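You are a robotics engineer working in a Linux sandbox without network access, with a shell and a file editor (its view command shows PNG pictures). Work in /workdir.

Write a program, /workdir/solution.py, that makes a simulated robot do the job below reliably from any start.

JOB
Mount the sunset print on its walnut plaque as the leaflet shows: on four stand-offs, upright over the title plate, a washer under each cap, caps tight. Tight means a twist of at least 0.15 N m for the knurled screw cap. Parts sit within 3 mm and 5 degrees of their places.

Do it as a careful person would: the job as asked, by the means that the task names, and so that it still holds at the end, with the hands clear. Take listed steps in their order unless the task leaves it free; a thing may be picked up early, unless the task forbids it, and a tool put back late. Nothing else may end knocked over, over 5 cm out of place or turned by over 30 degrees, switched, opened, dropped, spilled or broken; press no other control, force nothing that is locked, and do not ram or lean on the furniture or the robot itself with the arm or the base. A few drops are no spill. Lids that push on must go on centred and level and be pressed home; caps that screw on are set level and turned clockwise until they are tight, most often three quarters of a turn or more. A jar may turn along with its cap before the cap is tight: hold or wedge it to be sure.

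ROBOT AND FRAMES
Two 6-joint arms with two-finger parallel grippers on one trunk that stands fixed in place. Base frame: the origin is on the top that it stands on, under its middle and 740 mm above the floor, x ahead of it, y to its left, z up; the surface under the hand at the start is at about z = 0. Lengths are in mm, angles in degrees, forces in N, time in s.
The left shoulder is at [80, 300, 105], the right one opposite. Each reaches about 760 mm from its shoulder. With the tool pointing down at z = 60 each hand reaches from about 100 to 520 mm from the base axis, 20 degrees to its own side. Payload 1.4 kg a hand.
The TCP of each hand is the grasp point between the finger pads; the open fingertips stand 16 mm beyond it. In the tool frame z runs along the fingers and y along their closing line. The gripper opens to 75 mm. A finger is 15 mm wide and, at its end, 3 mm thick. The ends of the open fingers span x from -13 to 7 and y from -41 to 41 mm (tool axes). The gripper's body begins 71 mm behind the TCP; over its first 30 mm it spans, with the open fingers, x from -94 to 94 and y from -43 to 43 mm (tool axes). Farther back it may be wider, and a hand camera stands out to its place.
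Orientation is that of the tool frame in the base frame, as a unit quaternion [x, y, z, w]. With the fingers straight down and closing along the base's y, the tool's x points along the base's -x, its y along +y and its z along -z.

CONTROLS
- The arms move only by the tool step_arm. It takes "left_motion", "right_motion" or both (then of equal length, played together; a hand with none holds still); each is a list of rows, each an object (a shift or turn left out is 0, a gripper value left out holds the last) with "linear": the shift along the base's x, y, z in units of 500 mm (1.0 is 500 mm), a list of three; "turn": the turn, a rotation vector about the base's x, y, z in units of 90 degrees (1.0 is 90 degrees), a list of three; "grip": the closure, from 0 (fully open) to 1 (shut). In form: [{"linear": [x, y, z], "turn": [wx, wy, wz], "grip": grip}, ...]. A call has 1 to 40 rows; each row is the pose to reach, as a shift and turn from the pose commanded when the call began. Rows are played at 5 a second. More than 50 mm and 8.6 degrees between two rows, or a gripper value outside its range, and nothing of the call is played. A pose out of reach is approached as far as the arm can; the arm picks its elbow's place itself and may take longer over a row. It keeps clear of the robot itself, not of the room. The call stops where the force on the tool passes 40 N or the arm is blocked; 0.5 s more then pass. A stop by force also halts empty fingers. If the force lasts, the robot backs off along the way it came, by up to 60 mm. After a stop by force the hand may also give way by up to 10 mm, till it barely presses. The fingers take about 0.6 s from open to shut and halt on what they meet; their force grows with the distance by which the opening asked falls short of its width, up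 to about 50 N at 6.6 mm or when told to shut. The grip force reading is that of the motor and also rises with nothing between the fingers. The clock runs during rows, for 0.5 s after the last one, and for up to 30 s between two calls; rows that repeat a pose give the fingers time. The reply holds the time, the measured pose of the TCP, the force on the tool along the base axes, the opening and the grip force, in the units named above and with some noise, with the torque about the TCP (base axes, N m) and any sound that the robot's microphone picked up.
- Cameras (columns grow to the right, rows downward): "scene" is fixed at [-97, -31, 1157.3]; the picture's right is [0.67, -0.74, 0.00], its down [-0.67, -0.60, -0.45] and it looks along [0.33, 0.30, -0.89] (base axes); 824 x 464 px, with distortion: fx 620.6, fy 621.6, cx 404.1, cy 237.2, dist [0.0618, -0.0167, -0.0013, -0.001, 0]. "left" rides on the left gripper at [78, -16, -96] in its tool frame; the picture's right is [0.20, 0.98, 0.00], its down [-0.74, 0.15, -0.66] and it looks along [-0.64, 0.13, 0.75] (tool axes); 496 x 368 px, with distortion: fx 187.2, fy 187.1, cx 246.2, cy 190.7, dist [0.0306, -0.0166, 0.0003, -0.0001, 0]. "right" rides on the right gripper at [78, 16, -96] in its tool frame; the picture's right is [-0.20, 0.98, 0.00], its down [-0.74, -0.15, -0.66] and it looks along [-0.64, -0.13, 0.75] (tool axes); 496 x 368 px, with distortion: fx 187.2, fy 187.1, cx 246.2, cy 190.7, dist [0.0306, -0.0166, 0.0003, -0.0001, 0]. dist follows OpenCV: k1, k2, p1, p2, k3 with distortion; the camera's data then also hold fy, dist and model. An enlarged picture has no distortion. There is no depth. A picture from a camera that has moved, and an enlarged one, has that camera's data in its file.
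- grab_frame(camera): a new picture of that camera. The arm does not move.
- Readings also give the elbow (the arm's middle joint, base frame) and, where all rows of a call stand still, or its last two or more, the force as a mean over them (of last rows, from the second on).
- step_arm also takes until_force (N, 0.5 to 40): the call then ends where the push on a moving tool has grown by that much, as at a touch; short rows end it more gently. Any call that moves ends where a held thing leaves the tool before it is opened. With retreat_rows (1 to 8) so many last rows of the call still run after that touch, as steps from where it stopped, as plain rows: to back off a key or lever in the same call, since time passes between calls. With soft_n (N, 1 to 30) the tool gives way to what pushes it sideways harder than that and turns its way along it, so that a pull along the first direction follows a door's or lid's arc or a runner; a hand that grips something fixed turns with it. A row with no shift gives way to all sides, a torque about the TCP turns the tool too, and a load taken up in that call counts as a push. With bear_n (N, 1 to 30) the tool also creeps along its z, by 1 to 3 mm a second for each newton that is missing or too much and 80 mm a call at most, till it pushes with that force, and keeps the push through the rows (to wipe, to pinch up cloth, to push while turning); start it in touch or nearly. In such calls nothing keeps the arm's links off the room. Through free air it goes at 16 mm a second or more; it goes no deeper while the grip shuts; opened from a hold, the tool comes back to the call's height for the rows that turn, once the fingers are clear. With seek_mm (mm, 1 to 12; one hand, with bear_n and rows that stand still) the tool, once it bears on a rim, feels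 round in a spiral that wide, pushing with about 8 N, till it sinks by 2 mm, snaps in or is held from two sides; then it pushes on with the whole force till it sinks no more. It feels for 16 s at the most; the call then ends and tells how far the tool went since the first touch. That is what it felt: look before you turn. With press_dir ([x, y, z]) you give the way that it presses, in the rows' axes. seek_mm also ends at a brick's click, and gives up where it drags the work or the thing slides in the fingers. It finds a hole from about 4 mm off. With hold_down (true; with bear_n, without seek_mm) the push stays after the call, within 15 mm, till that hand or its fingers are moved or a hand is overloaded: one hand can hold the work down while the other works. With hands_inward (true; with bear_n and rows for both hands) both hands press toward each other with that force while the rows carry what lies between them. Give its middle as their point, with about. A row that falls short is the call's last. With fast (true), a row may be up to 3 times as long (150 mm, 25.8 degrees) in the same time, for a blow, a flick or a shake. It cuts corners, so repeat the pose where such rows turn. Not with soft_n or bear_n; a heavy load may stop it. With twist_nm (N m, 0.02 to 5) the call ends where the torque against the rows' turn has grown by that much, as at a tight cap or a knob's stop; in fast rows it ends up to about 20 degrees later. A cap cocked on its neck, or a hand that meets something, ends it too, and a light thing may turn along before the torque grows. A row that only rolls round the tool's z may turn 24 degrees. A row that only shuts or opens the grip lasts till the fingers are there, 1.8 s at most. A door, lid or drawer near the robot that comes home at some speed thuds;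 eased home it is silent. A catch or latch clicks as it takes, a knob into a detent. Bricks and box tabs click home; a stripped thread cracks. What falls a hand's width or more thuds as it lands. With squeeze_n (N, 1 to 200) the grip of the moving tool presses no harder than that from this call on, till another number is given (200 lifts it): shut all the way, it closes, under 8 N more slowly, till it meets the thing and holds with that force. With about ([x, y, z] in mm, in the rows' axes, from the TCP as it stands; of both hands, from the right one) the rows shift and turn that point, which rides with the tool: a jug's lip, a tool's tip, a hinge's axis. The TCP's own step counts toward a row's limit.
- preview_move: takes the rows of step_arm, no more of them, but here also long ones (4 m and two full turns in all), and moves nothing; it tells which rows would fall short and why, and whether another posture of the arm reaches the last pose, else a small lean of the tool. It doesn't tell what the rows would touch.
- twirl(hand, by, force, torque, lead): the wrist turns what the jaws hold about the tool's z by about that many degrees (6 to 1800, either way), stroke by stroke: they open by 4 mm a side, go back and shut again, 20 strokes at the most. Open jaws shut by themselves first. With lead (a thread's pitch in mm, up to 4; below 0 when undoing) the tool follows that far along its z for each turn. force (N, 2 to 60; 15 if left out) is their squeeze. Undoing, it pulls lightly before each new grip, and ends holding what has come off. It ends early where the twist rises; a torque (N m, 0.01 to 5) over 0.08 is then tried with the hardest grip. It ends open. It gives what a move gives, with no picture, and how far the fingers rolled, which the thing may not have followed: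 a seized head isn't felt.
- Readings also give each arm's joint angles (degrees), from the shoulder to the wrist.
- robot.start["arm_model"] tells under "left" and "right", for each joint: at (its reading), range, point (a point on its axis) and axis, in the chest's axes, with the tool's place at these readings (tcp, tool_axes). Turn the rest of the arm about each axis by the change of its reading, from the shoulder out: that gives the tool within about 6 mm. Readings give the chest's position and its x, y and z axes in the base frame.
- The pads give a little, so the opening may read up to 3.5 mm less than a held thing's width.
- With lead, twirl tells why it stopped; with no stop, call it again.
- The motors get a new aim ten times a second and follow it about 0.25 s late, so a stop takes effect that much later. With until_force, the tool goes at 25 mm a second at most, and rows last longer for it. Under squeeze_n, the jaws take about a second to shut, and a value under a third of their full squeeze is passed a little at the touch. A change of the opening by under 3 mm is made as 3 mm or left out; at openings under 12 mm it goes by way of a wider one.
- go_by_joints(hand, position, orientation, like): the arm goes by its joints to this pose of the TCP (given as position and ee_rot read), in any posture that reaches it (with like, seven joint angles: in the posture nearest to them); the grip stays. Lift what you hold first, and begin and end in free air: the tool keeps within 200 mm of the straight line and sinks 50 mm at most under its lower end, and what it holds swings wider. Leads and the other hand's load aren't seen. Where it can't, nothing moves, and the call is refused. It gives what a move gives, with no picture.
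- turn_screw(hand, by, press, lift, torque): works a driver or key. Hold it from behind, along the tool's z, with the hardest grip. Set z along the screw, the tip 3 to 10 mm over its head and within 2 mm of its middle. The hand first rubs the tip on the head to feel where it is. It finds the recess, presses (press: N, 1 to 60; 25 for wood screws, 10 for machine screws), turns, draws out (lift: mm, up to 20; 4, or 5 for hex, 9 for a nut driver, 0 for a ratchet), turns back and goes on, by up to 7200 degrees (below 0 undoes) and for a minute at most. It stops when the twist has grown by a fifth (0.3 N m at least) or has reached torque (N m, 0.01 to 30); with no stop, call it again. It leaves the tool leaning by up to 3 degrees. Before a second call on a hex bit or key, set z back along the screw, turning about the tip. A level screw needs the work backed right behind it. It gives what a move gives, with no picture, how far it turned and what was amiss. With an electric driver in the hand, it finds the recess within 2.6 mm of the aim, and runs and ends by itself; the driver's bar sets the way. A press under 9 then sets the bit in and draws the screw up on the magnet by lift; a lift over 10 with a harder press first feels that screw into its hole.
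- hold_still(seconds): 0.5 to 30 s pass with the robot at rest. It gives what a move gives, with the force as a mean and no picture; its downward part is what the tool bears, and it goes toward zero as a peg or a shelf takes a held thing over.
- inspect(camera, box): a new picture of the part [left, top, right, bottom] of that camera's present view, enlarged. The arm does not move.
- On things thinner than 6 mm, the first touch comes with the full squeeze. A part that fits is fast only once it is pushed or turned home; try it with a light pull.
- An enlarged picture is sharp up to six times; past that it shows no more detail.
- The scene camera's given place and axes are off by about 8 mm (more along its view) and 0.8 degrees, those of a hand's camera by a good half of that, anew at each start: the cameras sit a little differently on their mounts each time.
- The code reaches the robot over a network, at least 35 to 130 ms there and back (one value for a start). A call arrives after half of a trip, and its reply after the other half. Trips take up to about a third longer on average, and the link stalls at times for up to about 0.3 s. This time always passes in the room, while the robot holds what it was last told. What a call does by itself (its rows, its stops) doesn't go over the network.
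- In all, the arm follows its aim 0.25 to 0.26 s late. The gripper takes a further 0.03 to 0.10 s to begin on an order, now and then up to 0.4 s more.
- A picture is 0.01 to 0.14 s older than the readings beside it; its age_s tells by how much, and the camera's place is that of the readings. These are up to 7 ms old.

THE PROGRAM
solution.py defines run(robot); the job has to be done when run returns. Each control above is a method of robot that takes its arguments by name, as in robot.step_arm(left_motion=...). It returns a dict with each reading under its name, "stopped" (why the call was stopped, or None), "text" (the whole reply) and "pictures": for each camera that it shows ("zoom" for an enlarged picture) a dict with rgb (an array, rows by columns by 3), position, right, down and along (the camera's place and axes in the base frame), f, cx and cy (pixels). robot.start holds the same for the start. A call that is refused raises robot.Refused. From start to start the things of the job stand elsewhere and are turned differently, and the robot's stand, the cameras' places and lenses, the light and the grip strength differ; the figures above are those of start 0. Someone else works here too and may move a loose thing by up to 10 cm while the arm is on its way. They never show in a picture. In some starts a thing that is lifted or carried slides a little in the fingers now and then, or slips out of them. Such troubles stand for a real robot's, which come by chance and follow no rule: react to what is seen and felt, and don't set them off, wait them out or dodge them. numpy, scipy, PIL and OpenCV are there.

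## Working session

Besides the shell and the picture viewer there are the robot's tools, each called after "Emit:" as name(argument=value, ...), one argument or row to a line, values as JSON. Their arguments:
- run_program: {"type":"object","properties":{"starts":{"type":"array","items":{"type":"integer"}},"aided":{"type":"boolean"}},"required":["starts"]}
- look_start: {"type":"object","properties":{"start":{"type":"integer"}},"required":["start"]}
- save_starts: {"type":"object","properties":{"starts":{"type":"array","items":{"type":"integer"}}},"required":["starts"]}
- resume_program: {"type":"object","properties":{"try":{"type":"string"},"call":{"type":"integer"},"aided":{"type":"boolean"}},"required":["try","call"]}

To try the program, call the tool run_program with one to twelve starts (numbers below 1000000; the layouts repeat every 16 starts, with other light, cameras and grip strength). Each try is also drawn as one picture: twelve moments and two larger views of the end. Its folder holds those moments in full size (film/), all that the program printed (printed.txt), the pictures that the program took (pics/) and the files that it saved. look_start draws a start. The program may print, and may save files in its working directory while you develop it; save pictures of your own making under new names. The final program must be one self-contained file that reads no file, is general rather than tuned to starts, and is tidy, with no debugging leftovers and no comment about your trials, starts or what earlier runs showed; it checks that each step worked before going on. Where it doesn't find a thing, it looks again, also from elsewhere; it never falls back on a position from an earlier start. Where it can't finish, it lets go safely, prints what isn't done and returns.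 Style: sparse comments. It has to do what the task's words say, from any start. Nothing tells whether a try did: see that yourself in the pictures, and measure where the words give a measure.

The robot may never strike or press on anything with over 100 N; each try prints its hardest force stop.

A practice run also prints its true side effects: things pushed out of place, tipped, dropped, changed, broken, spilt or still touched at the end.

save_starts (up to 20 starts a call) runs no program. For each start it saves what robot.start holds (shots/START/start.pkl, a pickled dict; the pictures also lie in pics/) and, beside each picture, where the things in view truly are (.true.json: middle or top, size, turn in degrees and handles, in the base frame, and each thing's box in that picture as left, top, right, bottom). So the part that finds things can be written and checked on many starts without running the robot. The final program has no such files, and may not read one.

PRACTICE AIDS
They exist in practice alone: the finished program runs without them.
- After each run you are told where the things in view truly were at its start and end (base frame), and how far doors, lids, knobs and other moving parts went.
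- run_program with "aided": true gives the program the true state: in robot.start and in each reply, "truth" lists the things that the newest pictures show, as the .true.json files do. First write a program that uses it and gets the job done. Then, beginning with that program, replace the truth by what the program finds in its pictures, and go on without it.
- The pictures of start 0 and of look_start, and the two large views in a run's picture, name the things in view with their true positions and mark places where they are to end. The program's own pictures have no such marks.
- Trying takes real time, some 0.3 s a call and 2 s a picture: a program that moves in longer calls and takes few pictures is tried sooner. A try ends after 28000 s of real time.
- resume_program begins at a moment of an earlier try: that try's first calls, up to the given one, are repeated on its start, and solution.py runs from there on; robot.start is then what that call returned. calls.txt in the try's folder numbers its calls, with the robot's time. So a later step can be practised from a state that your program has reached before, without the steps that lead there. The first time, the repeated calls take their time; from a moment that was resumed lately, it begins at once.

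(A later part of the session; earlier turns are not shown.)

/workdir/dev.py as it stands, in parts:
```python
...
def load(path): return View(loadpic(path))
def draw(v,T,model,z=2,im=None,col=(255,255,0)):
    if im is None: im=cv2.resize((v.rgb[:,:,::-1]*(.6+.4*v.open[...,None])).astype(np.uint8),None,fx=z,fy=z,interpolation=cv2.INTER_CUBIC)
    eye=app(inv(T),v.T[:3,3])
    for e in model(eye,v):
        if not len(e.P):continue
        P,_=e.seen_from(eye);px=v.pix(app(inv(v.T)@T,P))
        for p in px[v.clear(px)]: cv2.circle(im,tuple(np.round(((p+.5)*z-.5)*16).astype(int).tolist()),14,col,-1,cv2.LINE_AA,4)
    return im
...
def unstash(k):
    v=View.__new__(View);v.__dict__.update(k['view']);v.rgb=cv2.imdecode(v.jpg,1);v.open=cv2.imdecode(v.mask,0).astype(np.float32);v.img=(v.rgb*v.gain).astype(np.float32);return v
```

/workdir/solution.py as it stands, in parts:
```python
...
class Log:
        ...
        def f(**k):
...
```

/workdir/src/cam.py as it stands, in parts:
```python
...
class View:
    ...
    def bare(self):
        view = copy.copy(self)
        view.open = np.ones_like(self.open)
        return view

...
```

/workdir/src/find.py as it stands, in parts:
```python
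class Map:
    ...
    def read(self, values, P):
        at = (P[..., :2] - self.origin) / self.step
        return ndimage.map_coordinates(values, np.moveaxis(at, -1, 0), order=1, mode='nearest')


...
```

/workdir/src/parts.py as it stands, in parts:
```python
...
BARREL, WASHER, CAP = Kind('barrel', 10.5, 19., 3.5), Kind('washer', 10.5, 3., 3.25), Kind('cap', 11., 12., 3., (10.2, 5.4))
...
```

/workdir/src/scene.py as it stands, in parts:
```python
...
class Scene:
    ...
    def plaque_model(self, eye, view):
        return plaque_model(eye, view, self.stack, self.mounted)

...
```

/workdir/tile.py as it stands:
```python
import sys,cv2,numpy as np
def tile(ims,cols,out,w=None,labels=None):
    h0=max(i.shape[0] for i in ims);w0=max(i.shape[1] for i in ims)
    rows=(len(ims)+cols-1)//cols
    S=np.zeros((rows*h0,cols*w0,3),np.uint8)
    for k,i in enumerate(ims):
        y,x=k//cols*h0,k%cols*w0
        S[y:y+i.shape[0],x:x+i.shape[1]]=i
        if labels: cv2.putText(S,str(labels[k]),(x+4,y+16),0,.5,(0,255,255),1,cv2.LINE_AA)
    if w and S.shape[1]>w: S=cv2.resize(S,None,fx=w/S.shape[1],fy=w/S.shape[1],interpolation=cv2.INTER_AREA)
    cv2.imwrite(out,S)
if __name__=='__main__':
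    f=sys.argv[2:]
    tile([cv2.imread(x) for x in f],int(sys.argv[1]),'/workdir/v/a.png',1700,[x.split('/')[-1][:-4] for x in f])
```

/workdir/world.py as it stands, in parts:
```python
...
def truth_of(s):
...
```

View /workdir/runs/020_start0/film.png

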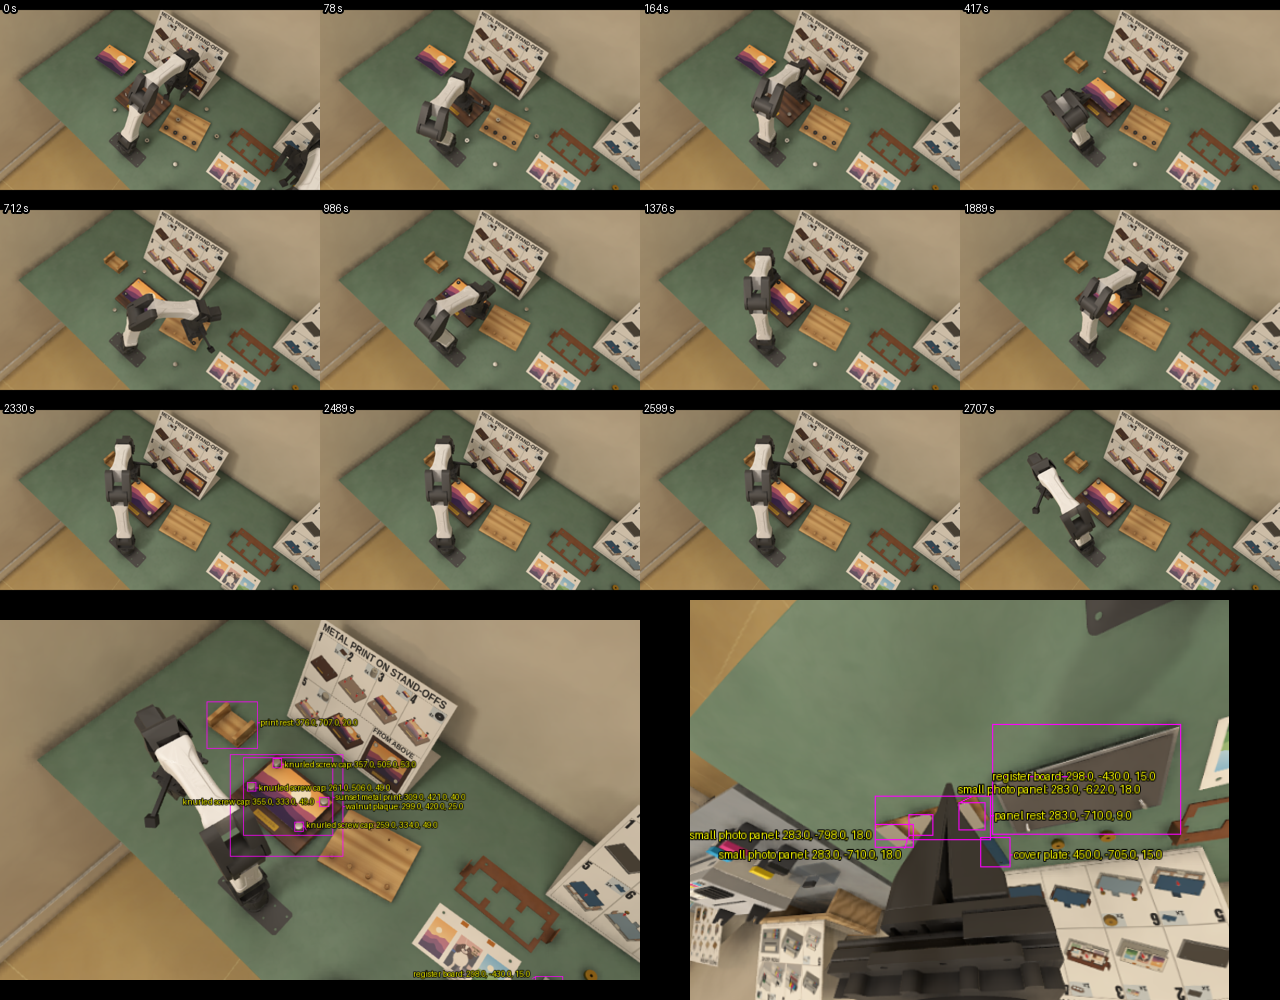

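```bash
cd /workdir && cat > show.py <<'E'
import sys
exec(open('/workdir/dev.py').read())
def keep(run): return pickle.load(open(f'/workdir/runs/{run}/keep.pkl','rb'))[0]
def pic(k,z=1.5):
    v=unstash(k);t=k['tag']
    K={'barrel':BARREL,'washer':WASHER,'cap':CAP}
    im=None
    if t in('examine','check','cap'): im=draw(v,k['T'],K[k['kind']].model,z)
    if t=='sight':
        im=draw(v,k['plaque'],lambda e,w:plaque_model(e,w,k['stack'],k['mounted']),z) if k['plaque'] is not None else draw(v,np.eye(4),lambda e,w:[],z)
        w=v.bare();w.T=k['lens'];im=draw(w,k['H'],K[k['kind']].model,z,im,(0,0,255))
    if t in('sheet','seated'):
        im=draw(v,k['P'],print_model,z)
        if k['plaque'] is not None: im=draw(v,k['plaque'],lambda e,w:plaque_model(e,w,k['stack'],None),z,im,(0,0,255))
    if im is None: im=draw(v,np.eye(4),lambda e,w:[],z)
    return im
if __name__=='__main__':
    Ks=[k for k in keep(sys.argv[1]) if k['tag'] in sys.argv[2].split(',')]
    print([(i,k['call']) for i,k in enumerate(Ks)])
    if len(sys.argv)>3:
        idx=eval('np.r_['+sys.argv[3]+']');cols=int(sys.argv[4]) if len(sys.argv)>4 else 3
        tile([pic(Ks[i]) for i in idx],cols,'/workdir/v/a.png',1700,[f"{i} {Ks[i]['tag']} {Ks[i]['call']}" for i in idx])
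E
python3 show.py 020_start0 sheet,seated 0,1,4,5,8,9,-4,-3,-2,-1 4
```

```text
[(0, 189), (1, 189), (2, 192), (3, 192), (4, 226), (5, 226), (6, 250), (7, 250), (8, 278), (9, 278), (10, 281), (11, 281), (12, 318), (13, 318), (14, 350), (15, 350), (16, 382), (17, 382), (18, 385), (19, 385), (20, 390), (21, 390)]
```

View /workdir/v/a.png

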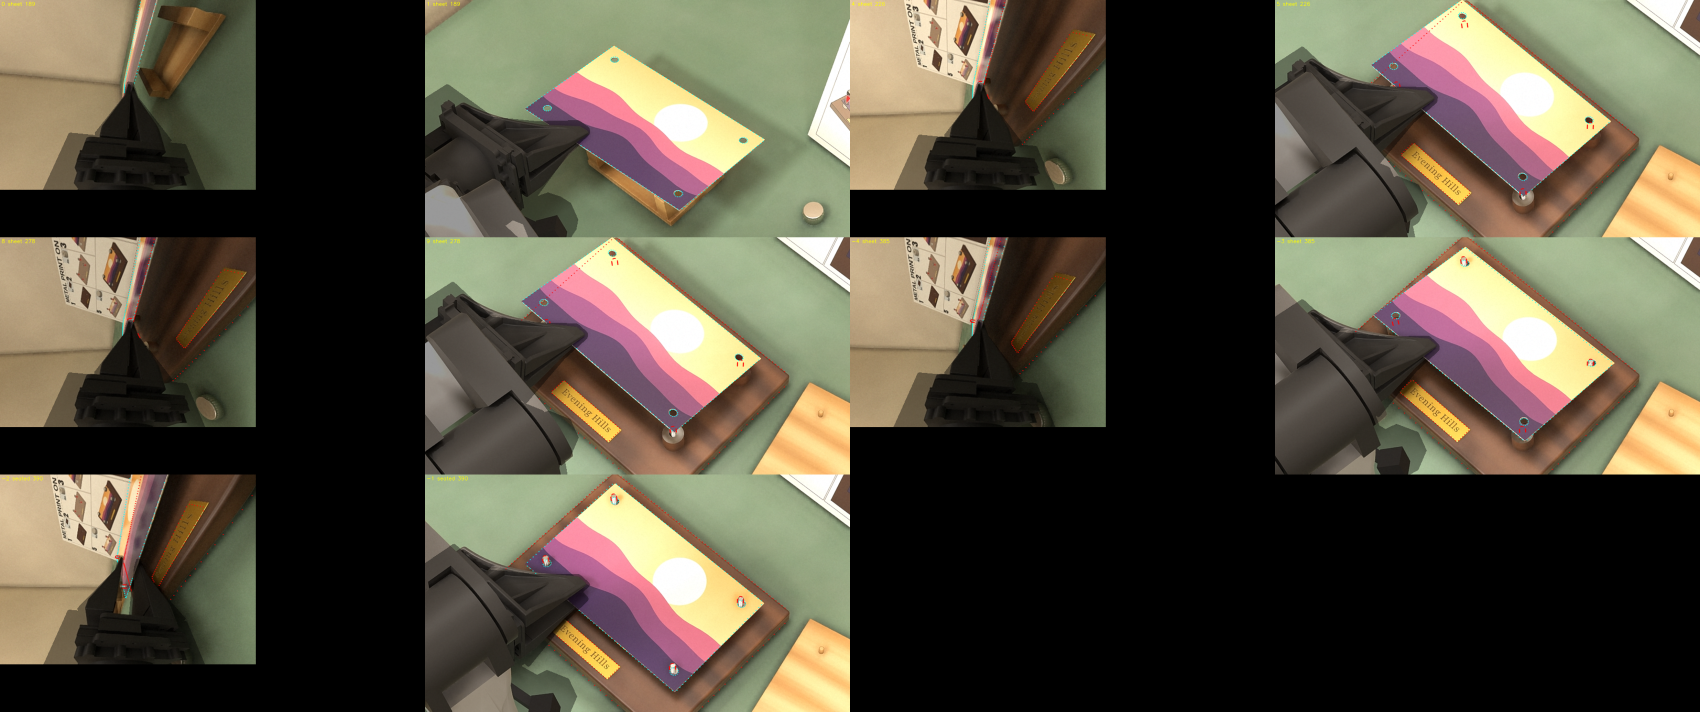

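```bash
cd /workdir && python3 - <<'E'
exec(open('show.py').read().split("if __name__")[0])
Ks=[k for k in keep('020_start0') if k['tag'] in('sheet','seated')]
a=pic(Ks[-1],2.5)[0:900,600:1700];b=pic(Ks[-2],2.5)[0:900,350:1200]
tile([a,b],2,'v/a.png',1900)
E
```

```text
(no output)
```

View /workdir/v/a.png

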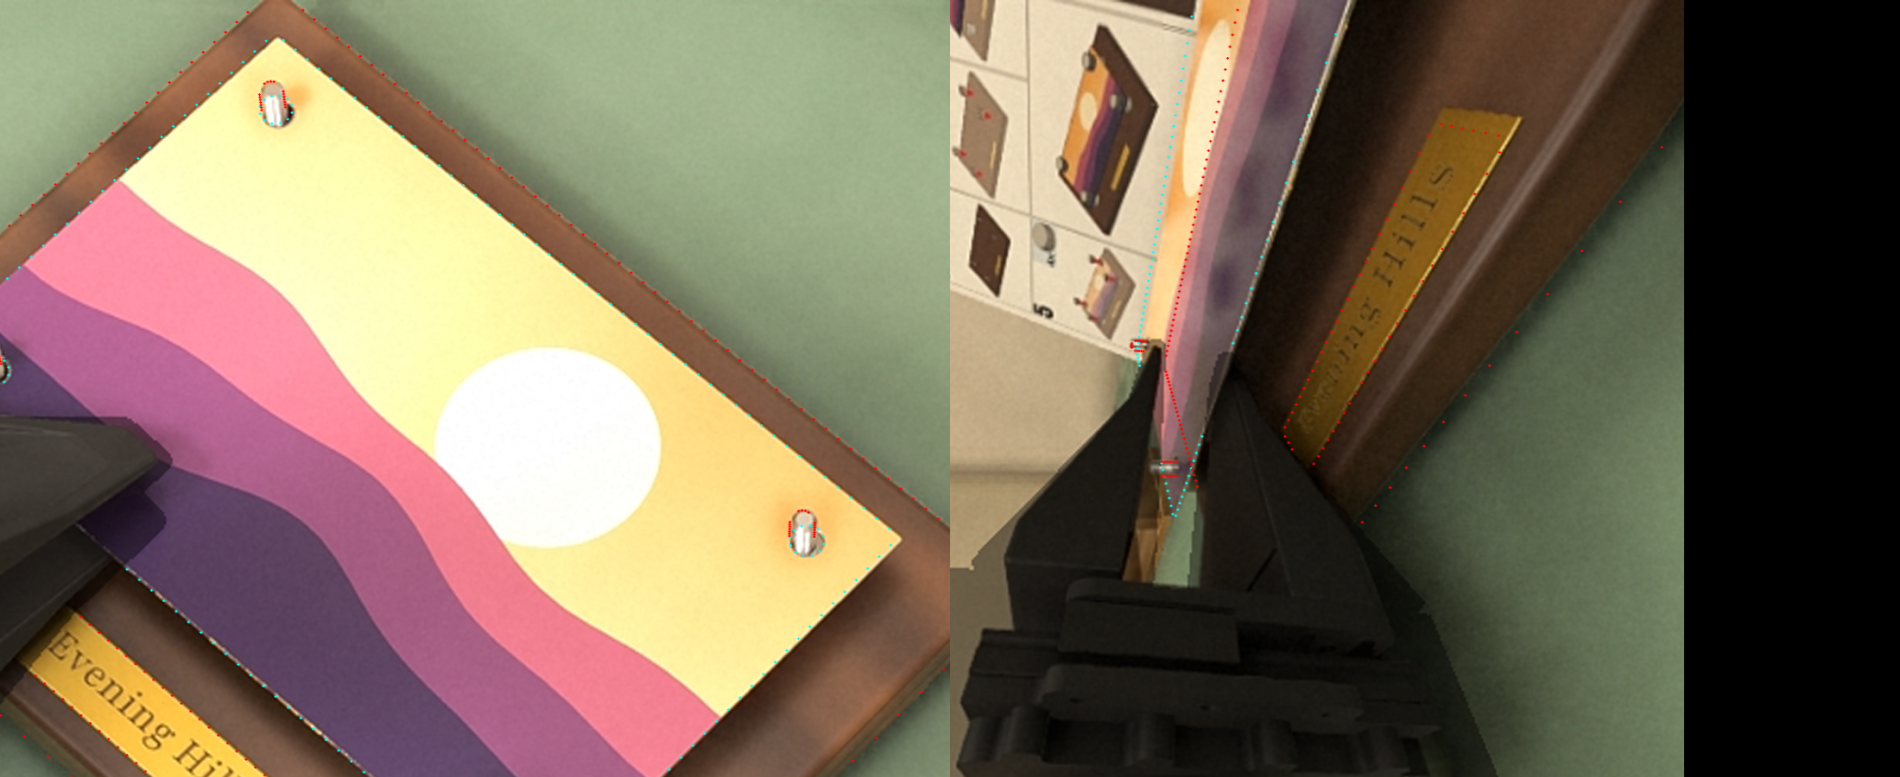

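```bash
cd /workdir && cat aims.py; python3 aims.py runs/020_start0 left 190 226
```

```text
exec(open('dev.py').read())
def aims(d,side,lo,hi):
  L=pickle.load(open(d+'/log.pkl','rb'));st=L[0]['out'];ch=Chain(side,st['arm_model'][side],105.);cmd=ch.fk(ch.angles(st[side+'_joint angles']))
  for i,e in enumerate(L):
    if e['name']=='step_arm' and side+'_motion' in e['args']:
        w=e['args'][side+'_motion'][-1];cmd=moved(cmd,np.r_[vec(*w['linear'])*500,vec(*w['turn'])*90]);o=e['out'];q=ch.angles(o[side+'_joint angles'])
        if o['stopped']: cmd=ch.fk(q)
        if lo<=i<=hi: print(i,len(e['args'][side+'_motion']),q,'lag',ch.ik(cmd)-q,o[side+'_wrist_force'],o[side+'_ft_torque'],o[side+'_width'],o['stopped'] or '')
if __name__=='__main__': aims(sys.argv[1],sys.argv[2],int(sys.argv[3]),int(sys.argv[4]))
190 12 [ 82.1  -8.7 151.5   8.9 -75.7 -26. ] lag [ 0.24 -0.63  0.93 -0.21 -2.51 -0.2 ] [0.9, 2.5, -0.2] [0.05, 0.12, 0.03] 0.6 
193 6 [ 81.9   0.3 154.9  -1.8 -76.2 -26.4] lag [-0.47  0.9   0.82 -1.57 -1.96 -1.75] [-1.7, 0.4, 2.3] [0.04, 0.08, 0.03] 0.6 
194 3 [ 81.9  -0.8 155.2  -2.3 -76.2 -26.6] lag [-0.47 -0.47  0.52 -1.07 -1.96 -1.55] [0.1, 2.7, -2.3] [0.11, 0.09, 0.04] 0.6 
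195 3 [ 81.8  -0.7 155.2  -2.3 -76.2 -26.6] lag [-0.74 -0.57  0.52 -1.67 -1.96 -1.55] [-0.4, 1.8, -2.1] [0.06, 0.07, 0.02] 0.6 
196 6 [ 81.5  -0.8 155.2  -2.5 -76.2 -25.7] lag [-0.56  1.07  0.52 -1.73 -1.96 -0.18] [-0.7, 0.0, 0.4] [-0.04, 0.09, 0.01] 0.6 
197 3 [ 81.5  -0.6 155.2  -2.9 -76.3 -26. ] lag [-0.56  0.87  0.52 -1.66 -1.86 -1.72] [-1.3, -0.3, 0.4] [0.09, 0.1, 0.02] 0.6 
198 6 [ 81.4  -0.5 155.2  -4.1 -76.3 -26.9] lag [-0.46  0.77  0.52 -0.7  -1.86 -1.15] [-1.4, 1.1, 0.1] [0.04, 0.09, -0.01] 0.6 
199 6 [ 81.5  -0.4 155.5  -2.8 -76.3 -26.2] lag [-0.52  0.85  0.22  0.29 -1.86 -0.09] [-1.0, 0.1, 1.2] [0.03, 0.1, -0.01] 0.6 
200 6 [ 81.5   0.  154.8  -1.9 -76.3 -25.5] lag [-0.52  0.39 -0.98 -0.6  -1.86 -0.78] [0.1, -3.1, -0.2] [0.02, 0.09, 0.06] 0.6 
201 3 [ 81.4  -0.8 154.7  -2.  -76.3 -25.9] lag [-0.42 -0.57 -0.88 -1.41 -1.86 -1.34] [-1.0, -0.2, -3.2] [0.03, 0.08, 0.02] 0.6 
202 6 [ 81.5  -0.7 154.7  -2.9 -76.3 -25.6] lag [-0.52  0.73 -0.88 -0.52 -1.86 -0.05] [1.3, -2.9, 0.2] [0.01, 0.07, 0.01] 0.6 
203 6 [ 81.4  -0.8 154.7  -2.  -76.4 -25.1] lag [-0.42  1.01 -0.88  0.41 -1.76 -0.56] [0.2, -2.0, -0.3] [0.06, 0.12, 0.01] 0.6 
204 6 [ 81.4  -0.2 154.5  -1.1 -76.4 -26. ] lag [-0.4   0.76 -0.68 -0.49 -1.76 -1.03] [-0.8, -2.6, 0.4] [0.03, 0.07, 0.01] 0.6 
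205 3 [ 81.4  -1.1 154.5  -1.3 -75.9 -25.8] lag [-0.4  -0.67 -0.7  -0.24  0.38  0.18] [-0.5, 0.6, -2.3] [-0.01, 0.03, -0.01] 0.6 
206 6 [ 81.4  -0.7 154.5  -1.6 -75.8 -25.6] lag [-0.4   0.57 -0.7   0.06  0.28  0.01] [0.5, -2.3, -0.4] [0.0, -0.03, -0.06] 0.6 
207 6 [ 81.4  -1.1 154.5  -1.6 -75.8 -25.5] lag [-0.4   0.74 -0.7   1.09  0.28 -0.1 ] [-0.3, -1.2, 0.1] [0.04, -0.04, -0.02] 0.6 
208 3 [ 81.4  -1.1 154.5  -0.7 -75.8 -25.5] lag [-0.4   0.74 -0.69  0.77  0.28 -0.1 ] [0.0, -1.1, 0.6] [0.02, 0.0, -0.02] 0.6 
209 6 [ 81.4  -0.6 154.4  -0.3 -75.8 -24.8] lag [-0.4   0.24 -0.6   0.22  0.28 -0.8 ] [0.6, -0.5, -0.7] [0.05, -0.03, -0.03] 0.6 
210 6 [ 81.4  -0.9 154.4   0.3 -75.8 -24.8] lag [-0.4  -0.89 -0.6  -0.39  0.28 -1.66] [0.7, 0.6, -2.1] [0.09, -0.06, -0.06] 0.6 
211 6 [ 81.3  -0.9 154.3   0.2 -75.7 -24.7] lag [-0.3   0.44 -0.5  -2.26  0.18 -2.18] [-0.5, -1.5, 0.3] [-0.02, -0.01, -0.03] 0.6 
212 3 [ 81.3  -1.9 154.3  -1.1 -75.1 -25.9] lag [-0.3  -0.86 -0.5  -0.95  0.29 -1.38] [-1.1, 1.1, -3.3] [0.01, -0.03, -0.08] 0.6 
213 6 [ 81.3  -2.1 154.3   0.4 -75.1 -24.9] lag [-0.3   0.49 -0.5   0.01  0.28 -0.48] [-0.5, -0.9, -0.5] [0.04, 0.02, 0.0] 0.6 
214 3 [ 81.3  -2.1 154.3   1.5 -75.  -25.1] lag [-0.3   0.48 -0.5  -1.09  0.18 -1.92] [0.8, -3.0, -0.7] [0.09, 0.0, 0.0] 0.6 
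215 6 [ 81.3  -2.1 154.3   0.4 -74.9 -24.9] lag [-0.3   0.33 -0.5  -1.62  0.09 -0.76] [0.2, -2.8, -0.3] [-0.07, -0.03, -0.01] 0.6 
216 6 [ 81.3  -2.6 154.3   1.2 -74.9 -25.5] lag [-0.3   0.66 -0.5  -0.38  0.08 -1.57] [0.4, -2.6, -0.3] [0.07, -0.05, -0.03] 0.6 
217 6 [ 81.3  -2.6 154.2   0.4 -74.9 -25.4] lag [-0.3   0.8  -0.4  -1.36  0.09 -1.67] [-0.3, -1.8, 0.0] [0.04, 0.02, -0.07] 0.6 
218 6 [ 81.3  -2.2 154.2   1.  -74.9 -25.5] lag [-0.3   0.55 -0.4  -0.41  0.08 -1.57] [-0.5, -1.5, -0.5] [0.07, 0.03, -0.03] 0.6 
219 6 [ 81.3  -2.5 154.2   1.6 -74.9 -25.4] lag [-0.3   0.75 -0.4  -2.4   0.09 -1.67] [-0.1, -1.8, -0.6] [-0.06, 0.01, -0.02] 0.6 
220 6 [ 81.2  -2.3 154.2   0.7 -74.9 -25.4] lag [-0.2   0.6  -0.4  -1.77  0.09 -1.67] [-0.1, -1.9, -0.1] [0.02, -0.01, 0.02] 0.6 
221 6 [ 81.3  -2.  154.1   0.8 -74.9 -25.4] lag [-0.3   0.3  -0.3  -1.77  0.09 -1.67] [0.8, -1.0, 0.0] [0.06, 0.01, -0.03] 0.6 
222 6 [ 81.2  -2.4 154.1   0.7 -74.9 -25.4] lag [-0.2  -0.79 -0.3   0.17  0.08 -0.27] [-0.3, 1.6, -2.2] [0.01, 0.01, -0.03] 0.6 
223 6 [ 81.3  -2.4 154.1   0.5 -74.8 -25.4] lag [-0.3  -0.79 -0.3   0.47 -0.02 -0.19] [0.5, 1.7, -2.8] [-0.02, -0.03, -0.03] 0.6 
224 6 [ 81.3  -2.8 154.1   1.4 -74.9 -25.1] lag [-0.3  -0.39 -0.3   0.12  0.08 -0.31] [1.1, -0.6, -1.7] [0.03, 0.02, -0.03] 0.6 
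```

```bash
cd /workdir; sed -n 185,197p runs/020_start0/calls.txt | cut -c1-200; tail -3 runs/020_start0/calls.txt | cut -c1-200; ls -la --time-style=full-iso runs/020_start0/ck_0_Survey.pkl runs/020_start0/ck_1335_Caps.pkl runs/020_start0/pics/000_left.png runs/020_start0/solution.py; python3 - <<'E'
import pickle
L=pickle.load(open('runs/020_start0/log.pkl','rb'))
for i in range(185,196): print(i,L[i]['name'],L[i]['out'].get('clock'))
print(L[193]['out']['text'])
E
```

```text
185 295.6 s step_arm
186 297.8 s step_arm
187 299.4 s step_arm
188 299.4 s grab_frame
189 299.5 s inspect
190 302.8 s step_arm
191 302.8 s grab_frame
192 302.9 s inspect
193 305.0 s step_arm
194 306.1 s step_arm
195 307.3 s step_arm
196 309.1 s step_arm
197 310.2 s step_arm
1361 2701.2 s step_arm
1362 2701.3 s grab_frame
1363 2707.1 s step_arm
-rw-r--r-- 1 agent agent  921886 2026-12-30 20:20:34.755282797 +0000 runs/020_start0/ck_0_Survey.pkl
-rw-r--r-- 1 agent agent 2847768 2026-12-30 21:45:25.163497502 +0000 runs/020_start0/ck_1335_Caps.pkl
-rw-r--r-- 1 agent agent  265806 1970-01-01 00:00:00.000000000 +0000 runs/020_start0/pics/000_left.png
-rw-r--r-- 1 agent agent  105378 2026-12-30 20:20:33.856138139 +0000 runs/020_start0/solution.py
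185 step_arm 295.6
186 step_arm 297.8
187 step_arm 299.4
188 grab_frame None
189 inspect None
190 step_arm 302.8
191 grab_frame None
192 inspect None
193 step_arm 305.0
194 step_arm 306.1
195 step_arm 307.3
clock: 305.0
left_position: [250.7, 460.5, 69.3]
left_ee_rot: [-0.538, 0.563, -0.447, 0.44]
left_wrist_force: [-1.7, 0.4, 2.3]
left_ft_torque: [0.04, 0.08, 0.03]
left_width: 0.6
left_grip_force: 49.8
left_joint angles: [-81.9, 0.3, 0.0, 154.9, -1.8, 13.8, 26.4]
left_elbow: [63.0, 321.0, 369.1]
right_position: [85.9, -545.8, 197.9]
right_ee_rot: [0.135, 0.985, -0.1, 0.043]
right_wrist_force: [0.4, 0.1, -1.1]
right_ft_torque: [-0.06, 0.06, 0.04]
right_width: 0.0
right_grip_force: 39.2
right_joint angles: [-75.3, -10.4, 0.0, 97.4, 80.5, 89.9, -59.7]
right_elbow: [52.9, -272.9, 365.0]
left joints allow a turn about the tool's z of: [160.0, -90.0]
chest position: [0.2, 0.1, 105.0]
chest axes: [[1.0, 0.0, 0.0], [0.0, 1.0, 0.0], [0.0, 0.0, 1.0]]
```

```bash
cd /workdir && python3 - <<'E'
import glob,os,re,numpy as np
C=[l.split() for l in open('runs/020_start0/calls.txt') if l[0].isdigit()]
T={int(c[0]):(float(c[1]),c[3]) for c in C};T[0]=(0,'')
ck=sorted((int(f.split('_')[2]),os.path.getmtime(f),f.split('_')[-1]) for f in glob.glob('runs/020_start0/ck_[0-9]*.pkl'))
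A=[];b=[]
for (a,ta,n),(c,tc,_) in zip(ck,ck[1:]):
    pics=sum(T[i][1] in('grab_frame','inspect') for i in range(a+1,c+1))
    print(a,n,c-a,pics,round(T[c][0]-T[a][0]),round(tc-ta))
    A.append((c-a-pics,pics,T[c][0]-T[a][0]));b.append(tc-ta)
print(np.linalg.lstsq(np.array(A),np.array(b),rcond=None)[0])
E
ls -la --time-style=full-iso runs/018_start*/log.pkl runs/018_start*/solution.py runs/019*/log.pkl runs/019*/solution.py runs/012*/log.pkl runs/012_start4/solution.py; tail -qn1 runs/01[289]*/calls.txt; nproc
```

```text
0 Survey.pkl 11 5 23 18
11 Survey.pkl 11 5 20 15
22 Survey.pkl 1 1 0 1
23 Hardware.pkl 13 2 20 13
36 Hardware.pkl 19 7 25 22
55 Hardware.pkl 3 2 2 5
58 Hardware.pkl 10 2 15 12
68 Hardware.pkl 15 5 19 16
83 Hardware.pkl 13 2 20 14
96 Hardware.pkl 16 5 22 22
112 Hardware.pkl 9 2 14 10
121 Hardware.pkl 22 5 30 29
143 Mounting.pkl 2 1 9 7
145 Mounting.pkl 21 10 40 29
166 Mounting.pkl 3 1 13 8
169 Mounting.pkl 20 3 24 19
189 Mounting.pkl 203 20 301 351
392 Hardware.pkl 10 2 18 15
402 Hardware.pkl 19 7 20 32
421 Hardware.pkl 10 2 15 13
431 Hardware.pkl 12 5 14 27
443 Hardware.pkl 13 2 19 14
456 Hardware.pkl 19 7 23 27
475 Hardware.pkl 12 2 17 14
487 Hardware.pkl 13 5 17 30
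500 Caps.pkl 9 2 12 10
509 Caps.pkl 16 6 20 21
525 Caps.pkl 164 30 449 1264
689 Caps.pkl 9 2 13 17
698 Caps.pkl 18 6 24 40
716 Caps.pkl 161 30 453 1313
877 Caps.pkl 14 2 21 20
891 Caps.pkl 10 4 11 18
901 Caps.pkl 177 30 466 1268
1078 Caps.pkl 10 2 14 10
1088 Caps.pkl 39 8 48 48
1127 Caps.pkl 22 11 47 31
1149 Caps.pkl 28 14 50 35
1177 Caps.pkl 26 13 49 34
1203 Caps.pkl 10 5 16 12
1213 Caps.pkl 25 13 42 33
1238 Caps.pkl 26 13 50 45
1264 Caps.pkl 10 5 17 15
1274 Caps.pkl 25 13 43 37
1299 Caps.pkl 26 13 51 41
1325 Caps.pkl 10 5 17 15
[-5.0159907  -8.67643571  4.87439842]
-rw-r--r-- 1 agent agent 197504 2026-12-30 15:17:19.056499543 +0000 runs/012_start10/log.pkl
-rw-r--r-- 1 agent agent 206011 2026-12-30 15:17:30.268268983 +0000 runs/012_start11/log.pkl
-rw-r--r-- 1 agent agent 206430 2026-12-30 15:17:13.764796688 +0000 runs/012_start12/log.pkl
-rw-r--r-- 1 agent agent 193340 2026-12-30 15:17:14.837640346 +0000 runs/012_start13/log.pkl
-rw-r--r-- 1 agent agent 190913 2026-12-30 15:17:04.323061705 +0000 runs/012_start14/log.pkl
-rw-r--r-- 1 agent agent 177886 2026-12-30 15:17:10.860026141 +0000 runs/012_start15/log.pkl
-rw-r--r-- 1 agent agent 196398 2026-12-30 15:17:07.214514833 +0000 runs/012_start4/log.pkl
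-rw-r--r-- 1 agent agent  50058 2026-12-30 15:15:54.853882117 +0000 runs/012_start4/solution.py
-rw-r--r-- 1 agent agent 243255 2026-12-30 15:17:52.302516735 +0000 runs/012_start8/log.pkl
-rw-r--r-- 1 agent agent 220236 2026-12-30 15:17:15.677172716 +0000 runs/012_start9/log.pkl
-rw-r--r-- 1 agent agent   3427 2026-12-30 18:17:32.149636935 +0000 runs/018_start0/log.pkl
-rw-r--r-- 1 agent agent  58292 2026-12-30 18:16:29.446461976 +0000 runs/018_start0/solution.py
-rw-r--r-- 1 agent agent   3430 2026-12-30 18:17:33.586699972 +0000 runs/018_start1/log.pkl
-rw-r--r-- 1 agent agent  58292 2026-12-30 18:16:29.590537789 +0000 runs/018_start1/solution.py
-rw-r--r-- 1 agent agent   3425 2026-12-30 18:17:44.023471367 +0000 runs/018_start2/log.pkl
-rw-r--r-- 1 agent agent  58292 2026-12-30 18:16:29.460041326 +0000 runs/018_start2/solution.py
-rw-r--r-- 1 agent agent  87317 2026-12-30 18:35:29.783016864 +0000 runs/019_start0/log.pkl
-rw-r--r-- 1 agent agent  62281 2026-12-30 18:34:08.025287590 +0000 runs/019_start0/solution.py
-rw-r--r-- 1 agent agent 110621 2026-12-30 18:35:41.455017356 +0000 runs/019_start13/log.pkl
-rw-r--r-- 1 agent agent  62281 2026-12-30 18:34:07.485157654 +0000 runs/019_start13/solution.py
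-rw-r--r-- 1 agent agent  82836 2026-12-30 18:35:21.861758302 +0000 runs/019_start14/log.pkl
-rw-r--r-- 1 agent agent  62281 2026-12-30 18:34:07.887013151 +0000 runs/019_start14/solution.py
47 85.5 s step_arm
50 93.7 s step_arm
49 99.3 s step_arm
48 78.6 s step_arm
46 78.8 s step_arm
43 75.5 s step_arm
48 86.5 s step_arm
60 109.6 s step_arm
55 88.7 s step_arm
520 25.0 s preview_move
520 27.8 s preview_move
520 52.7 s preview_move
58 81.4 s step_arm
76 95.7 s step_arm
51 80.0 s inspect
2
```

```bash
cd /workdir && python3 - <<'E'
import pickle
L=pickle.load(open('runs/020_start0/log.pkl','rb'))
t=0
for i in range(525,575):
    e=L[i];c=e['out'].get('clock')
    print(i,e['name'],len(e['args'].get('left_motion',[])),{k:v for k,v in e['args'].items() if 'motion' not in k},c and round(c-t,1))
    t=c or t
for i in range(640,690):
    if 'twist_nm' in L[i]['args']: print(i,L[i]['out']['text'].split('\n')[-3:],L[i]['out']['left_ft_torque'],L[i]['out']['left_grip_force'])
E
```

```text
525 step_arm 5 {} 774.4
526 step_arm 5 {} 1.7
527 grab_frame 0 {'camera': 'left'} None
528 inspect 0 {'camera': 'left', 'box': [203, 120, 296, 190]} None
529 step_arm 5 {} 1.8
530 step_arm 3 {} 1.2
531 step_arm 3 {} 1.1
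532 step_arm 3 {} 1.2
533 step_arm 3 {} 1.1
534 step_arm 3 {} 1.2
535 grab_frame 0 {'camera': 'left'} None
536 inspect 0 {'camera': 'left', 'box': [195, 134, 304, 216]} None
537 step_arm 6 {'squeeze_n': 20} 2.8
538 step_arm 40 {'twist_nm': 0.22} 8.5
539 step_arm 15 {'twist_nm': 0.22} 3.6
540 step_arm 3 {} 1.3
541 step_arm 40 {} 8.6
542 step_arm 6 {} 1.8
543 step_arm 2 {} 0.9
544 step_arm 3 {} 1.2
545 step_arm 3 {} 1.1
546 step_arm 3 {} 1.2
547 step_arm 3 {} 1.1
548 step_arm 3 {} 1.2
549 grab_frame 0 {'camera': 'left'} None
550 inspect 0 {'camera': 'left', 'box': [194, 134, 304, 215]} None
551 step_arm 6 {'squeeze_n': 20} 2.7
552 step_arm 40 {'twist_nm': 0.22} 8.6
553 step_arm 15 {'twist_nm': 0.22} 3.6
554 step_arm 3 {} 1.1
555 step_arm 40 {} 8.5
556 step_arm 6 {} 1.8
557 step_arm 3 {} 1.2
558 grab_frame 0 {'camera': 'left'} None
559 inspect 0 {'camera': 'left', 'box': [195, 134, 304, 215]} None
560 step_arm 6 {'squeeze_n': 20} 2.7
561 step_arm 40 {'twist_nm': 0.22} 8.6
562 step_arm 15 {'twist_nm': 0.22} 3.6
563 step_arm 3 {} 1.3
564 step_arm 40 {} 8.6
565 step_arm 6 {} 1.7
566 step_arm 3 {} 1.2
567 step_arm 3 {} 1.1
568 step_arm 3 {} 1.2
569 step_arm 3 {} 1.1
570 step_arm 3 {} 1.2
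571 step_arm 3 {} 1.1
572 grab_frame 0 {'camera': 'left'} None
573 inspect 0 {'camera': 'left', 'box': [194, 135, 303, 216]} None
574 step_arm 6 {'squeeze_n': 20} 2.6
644 ["left joints allow a turn about the tool's z of: [80.0, -170.0]", 'chest position: [0.2, 0.1, 105.0]', 'chest axes: [[1.0, 0.0, 0.0], [0.0, 1.0, 0.0], [0.0, 0.0, 1.0]]'] [-0.02, -0.03, 0.1] 19.3
645 ["left joints allow a turn about the tool's z of: [40.0, -210.0]", 'chest position: [0.2, 0.1, 105.0]', 'chest axes: [[1.0, 0.0, 0.0], [0.0, 1.0, 0.0], [0.0, 0.0, 1.0]]'] [0.04, 0.07, 0.15] 18.1
654 ["left joints allow a turn about the tool's z of: [80.0, -170.0]", 'chest position: [0.2, 0.1, 105.0]', 'chest axes: [[1.0, 0.0, 0.0], [0.0, 1.0, 0.0], [0.0, 0.0, 1.0]]'] [0.06, -0.07, 0.1] 19.6
655 ["left joints allow a turn about the tool's z of: [40.0, -210.0]", 'chest position: [0.2, 0.1, 105.0]', 'chest axes: [[1.0, 0.0, 0.0], [0.0, 1.0, 0.0], [0.0, 0.0, 1.0]]'] [0.01, -0.02, 0.16] 17.9
664 ["left joints allow a turn about the tool's z of: [80.0, -170.0]", 'chest position: [0.2, 0.1, 105.0]', 'chest axes: [[1.0, 0.0, 0.0], [0.0, 1.0, 0.0], [0.0, 0.0, 1.0]]'] [0.04, -0.02, 0.07] 19.4
665 ["left joints allow a turn about the tool's z of: [40.0, -210.0]", 'chest position: [0.2, 0.1, 105.0]', 'chest axes: [[1.0, 0.0, 0.0], [0.0, 1.0, 0.0], [0.0, 0.0, 1.0]]'] [0.0, 0.03, 0.1] 18.4
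674 ["left joints allow a turn about the tool's z of: [80.0, -170.0]", 'chest position: [0.2, 0.1, 105.0]', 'chest axes: [[1.0, 0.0, 0.0], [0.0, 1.0, 0.0], [0.0, 0.0, 1.0]]'] [0.01, -0.06, 0.1] 19.6
675 ["left joints allow a turn about the tool's z of: [40.0, -210.0]", 'chest position: [0.2, 0.1, 105.0]', 'chest axes: [[1.0, 0.0, 0.0], [0.0, 1.0, 0.0], [0.0, 0.0, 1.0]]'] [0.03, -0.01, 0.13] 18.2
684 ["left joints allow a turn about the tool's z of: [80.0, -170.0]", 'chest position: [0.2, 0.1, 105.0]', 'chest axes: [[1.0, 0.0, 0.0], [0.0, 1.0, 0.0], [0.0, 0.0, 1.0]]'] [0.1, -0.07, 0.11] 19.5
685 ["left joints allow a turn about the tool's z of: [40.0, -210.0]", 'chest position: [0.2, 0.1, 105.0]', 'chest axes: [[1.0, 0.0, 0.0], [0.0, 1.0, 0.0], [0.0, 0.0, 1.0]]'] [0.04, 0.01, 0.13] 18.4
```

```bash
cd /workdir; cat replay.py; ls runs/020_start0/pics | wc -l; ls runs/020_start0/pics | head -30 | tr '\n' ' '; python3 - <<'E'
exec(open('dev.py').read());exec(open('world.py').read())
for t in truth_of(0):
    if 'walnut' in t['name'] or 'sunset' in t['name'] or 'board' in t['name']: print(t)
E
```

```text
"""python3 -i style: exec(open('replay.py').read()); G=replay(dir) -> globals of solution, G['FR'] = frames at the stop"""
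import json,pickle,glob,os,sys,time,traceback,cv2,numpy as np
from tile import tile
np.set_printoptions(precision=2,suppress=True,linewidth=170)
def loadpic(path):
    d=json.load(open(path[:-4]+'.json'));d['rgb']=cv2.imread(path)[:,:,::-1].copy();return d
class End(BaseException): pass
class Replay:
    class Refused(Exception): pass
    def __init__(s,d,upto=None):
        s.L=pickle.load(open(d+'/log.pkl','rb'));s.i=0;s.upto=upto or len(s.L)-1
        s.start=dict(s.L[0]['out']);s.start['pictures']={c:loadpic(f'{d}/pics/000_{c}.png') for c in ('left','right','scene')}
        s.files=[f for f in sorted(glob.glob(d+'/pics/*.png'),key=lambda f:int(os.path.basename(f).split('_')[0])) if '/000_' not in f]
    def __getattr__(s,n):
        def f(**k):
            s.i+=1
            if s.i>s.upto: raise End('end of log')
            e=s.L[s.i]
            if e['name']!=n: raise End(f'call {s.i}: {n} instead of {e["name"]}')
            if e['out'] is None: raise s.Refused('refused')
            o=dict(e['out']);o['pictures']={}
            if n in('grab_frame','inspect'): o['pictures']={'p':loadpic(s.files.pop(0))}
            return o
        return f
def replay(d,upto=None,src='/workdir/solution.py'):
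    d=os.path.abspath(d);G={'__name__':'sol'};exec(compile(open(src).read(),src,'exec'),G);r=Replay(d,upto);FR={}
    os.makedirs('/tmp/rp',exist_ok=True);os.chdir('/tmp/rp')
    try: G['run'](r)
    except (End,Exception) as e:
        if isinstance(e,End): print('--',e)
        else: traceback.print_exc(limit=-3)
        tb=e.__traceback__
        while tb: FR[tb.tb_frame.f_code.co_name]=tb.tb_frame.f_locals;tb=tb.tb_next
    os.chdir('/workdir');G['FR']=FR
    return G
def draw(v,T,model,z=2,im=None,col=(255,255,0)):
    if im is None: im=cv2.resize((v.rgb[:,:,::-1]*(.6+.4*v.open[...,None])).astype(np.uint8),None,fx=z,fy=z,interpolation=cv2.INTER_CUBIC)
    M=np.linalg.inv(v.T)@T;eye=np.linalg.inv(M)[:3,3]
    for e in model(eye,v):
        if not len(e.P):continue
        P,_=e.seen_from(eye);px=v.pix(P@M[:3,:3].T+M[:3,3])
        for p in px[v.clear(px)]: cv2.circle(im,tuple(np.round(((p+.5)*z-.5)*16).astype(int).tolist()),14,col,-1,cv2.LINE_AA,4)
    return im
708
000_left.json 000_left.png 000_right.json 000_right.png 000_scene.json 000_scene.png 002_left.json 002_left.png 005_left.json 005_left.png 007_left.json 007_left.png 010_left.json 010_left.png 012_left.json 012_left.png 016_right.json 016_right.png 019_right.json 019_right.png 021_right.json 021_right.png 024_right.json 024_right.png 026_right.json 026_right.png 029_scene.json 029_scene.png 032_left.json 032_left.png {'name': 'walnut plaque', 'centre': [299.0, 420.0, 25.0], 'size': [244.0, 183.0, 51.0], 'yaw': -91.0, 'tilt': 0, 'foot_top_z': [0.0, 51.0], 'box': [259, -26, 528, 175]}
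{'name': 'sunset metal print', 'centre': [376.0, 707.0, 41.0], 'size': [203.0, 127.0, 1.0], 'yaw': -85.0, 'tilt': 0, 'foot_top_z': [40.0, 41.0], 'box': [470, 182, 528, 237]}
{'name': 'hardware board', 'centre': [338.0, 162.0, 10.0], 'size': [210.0, 170.0, 20.0], 'yaw': -79.0, 'tilt': 0, 'foot_top_z': [0.0, 21.0], 'box': [-29, -26, 247, 127]}
```

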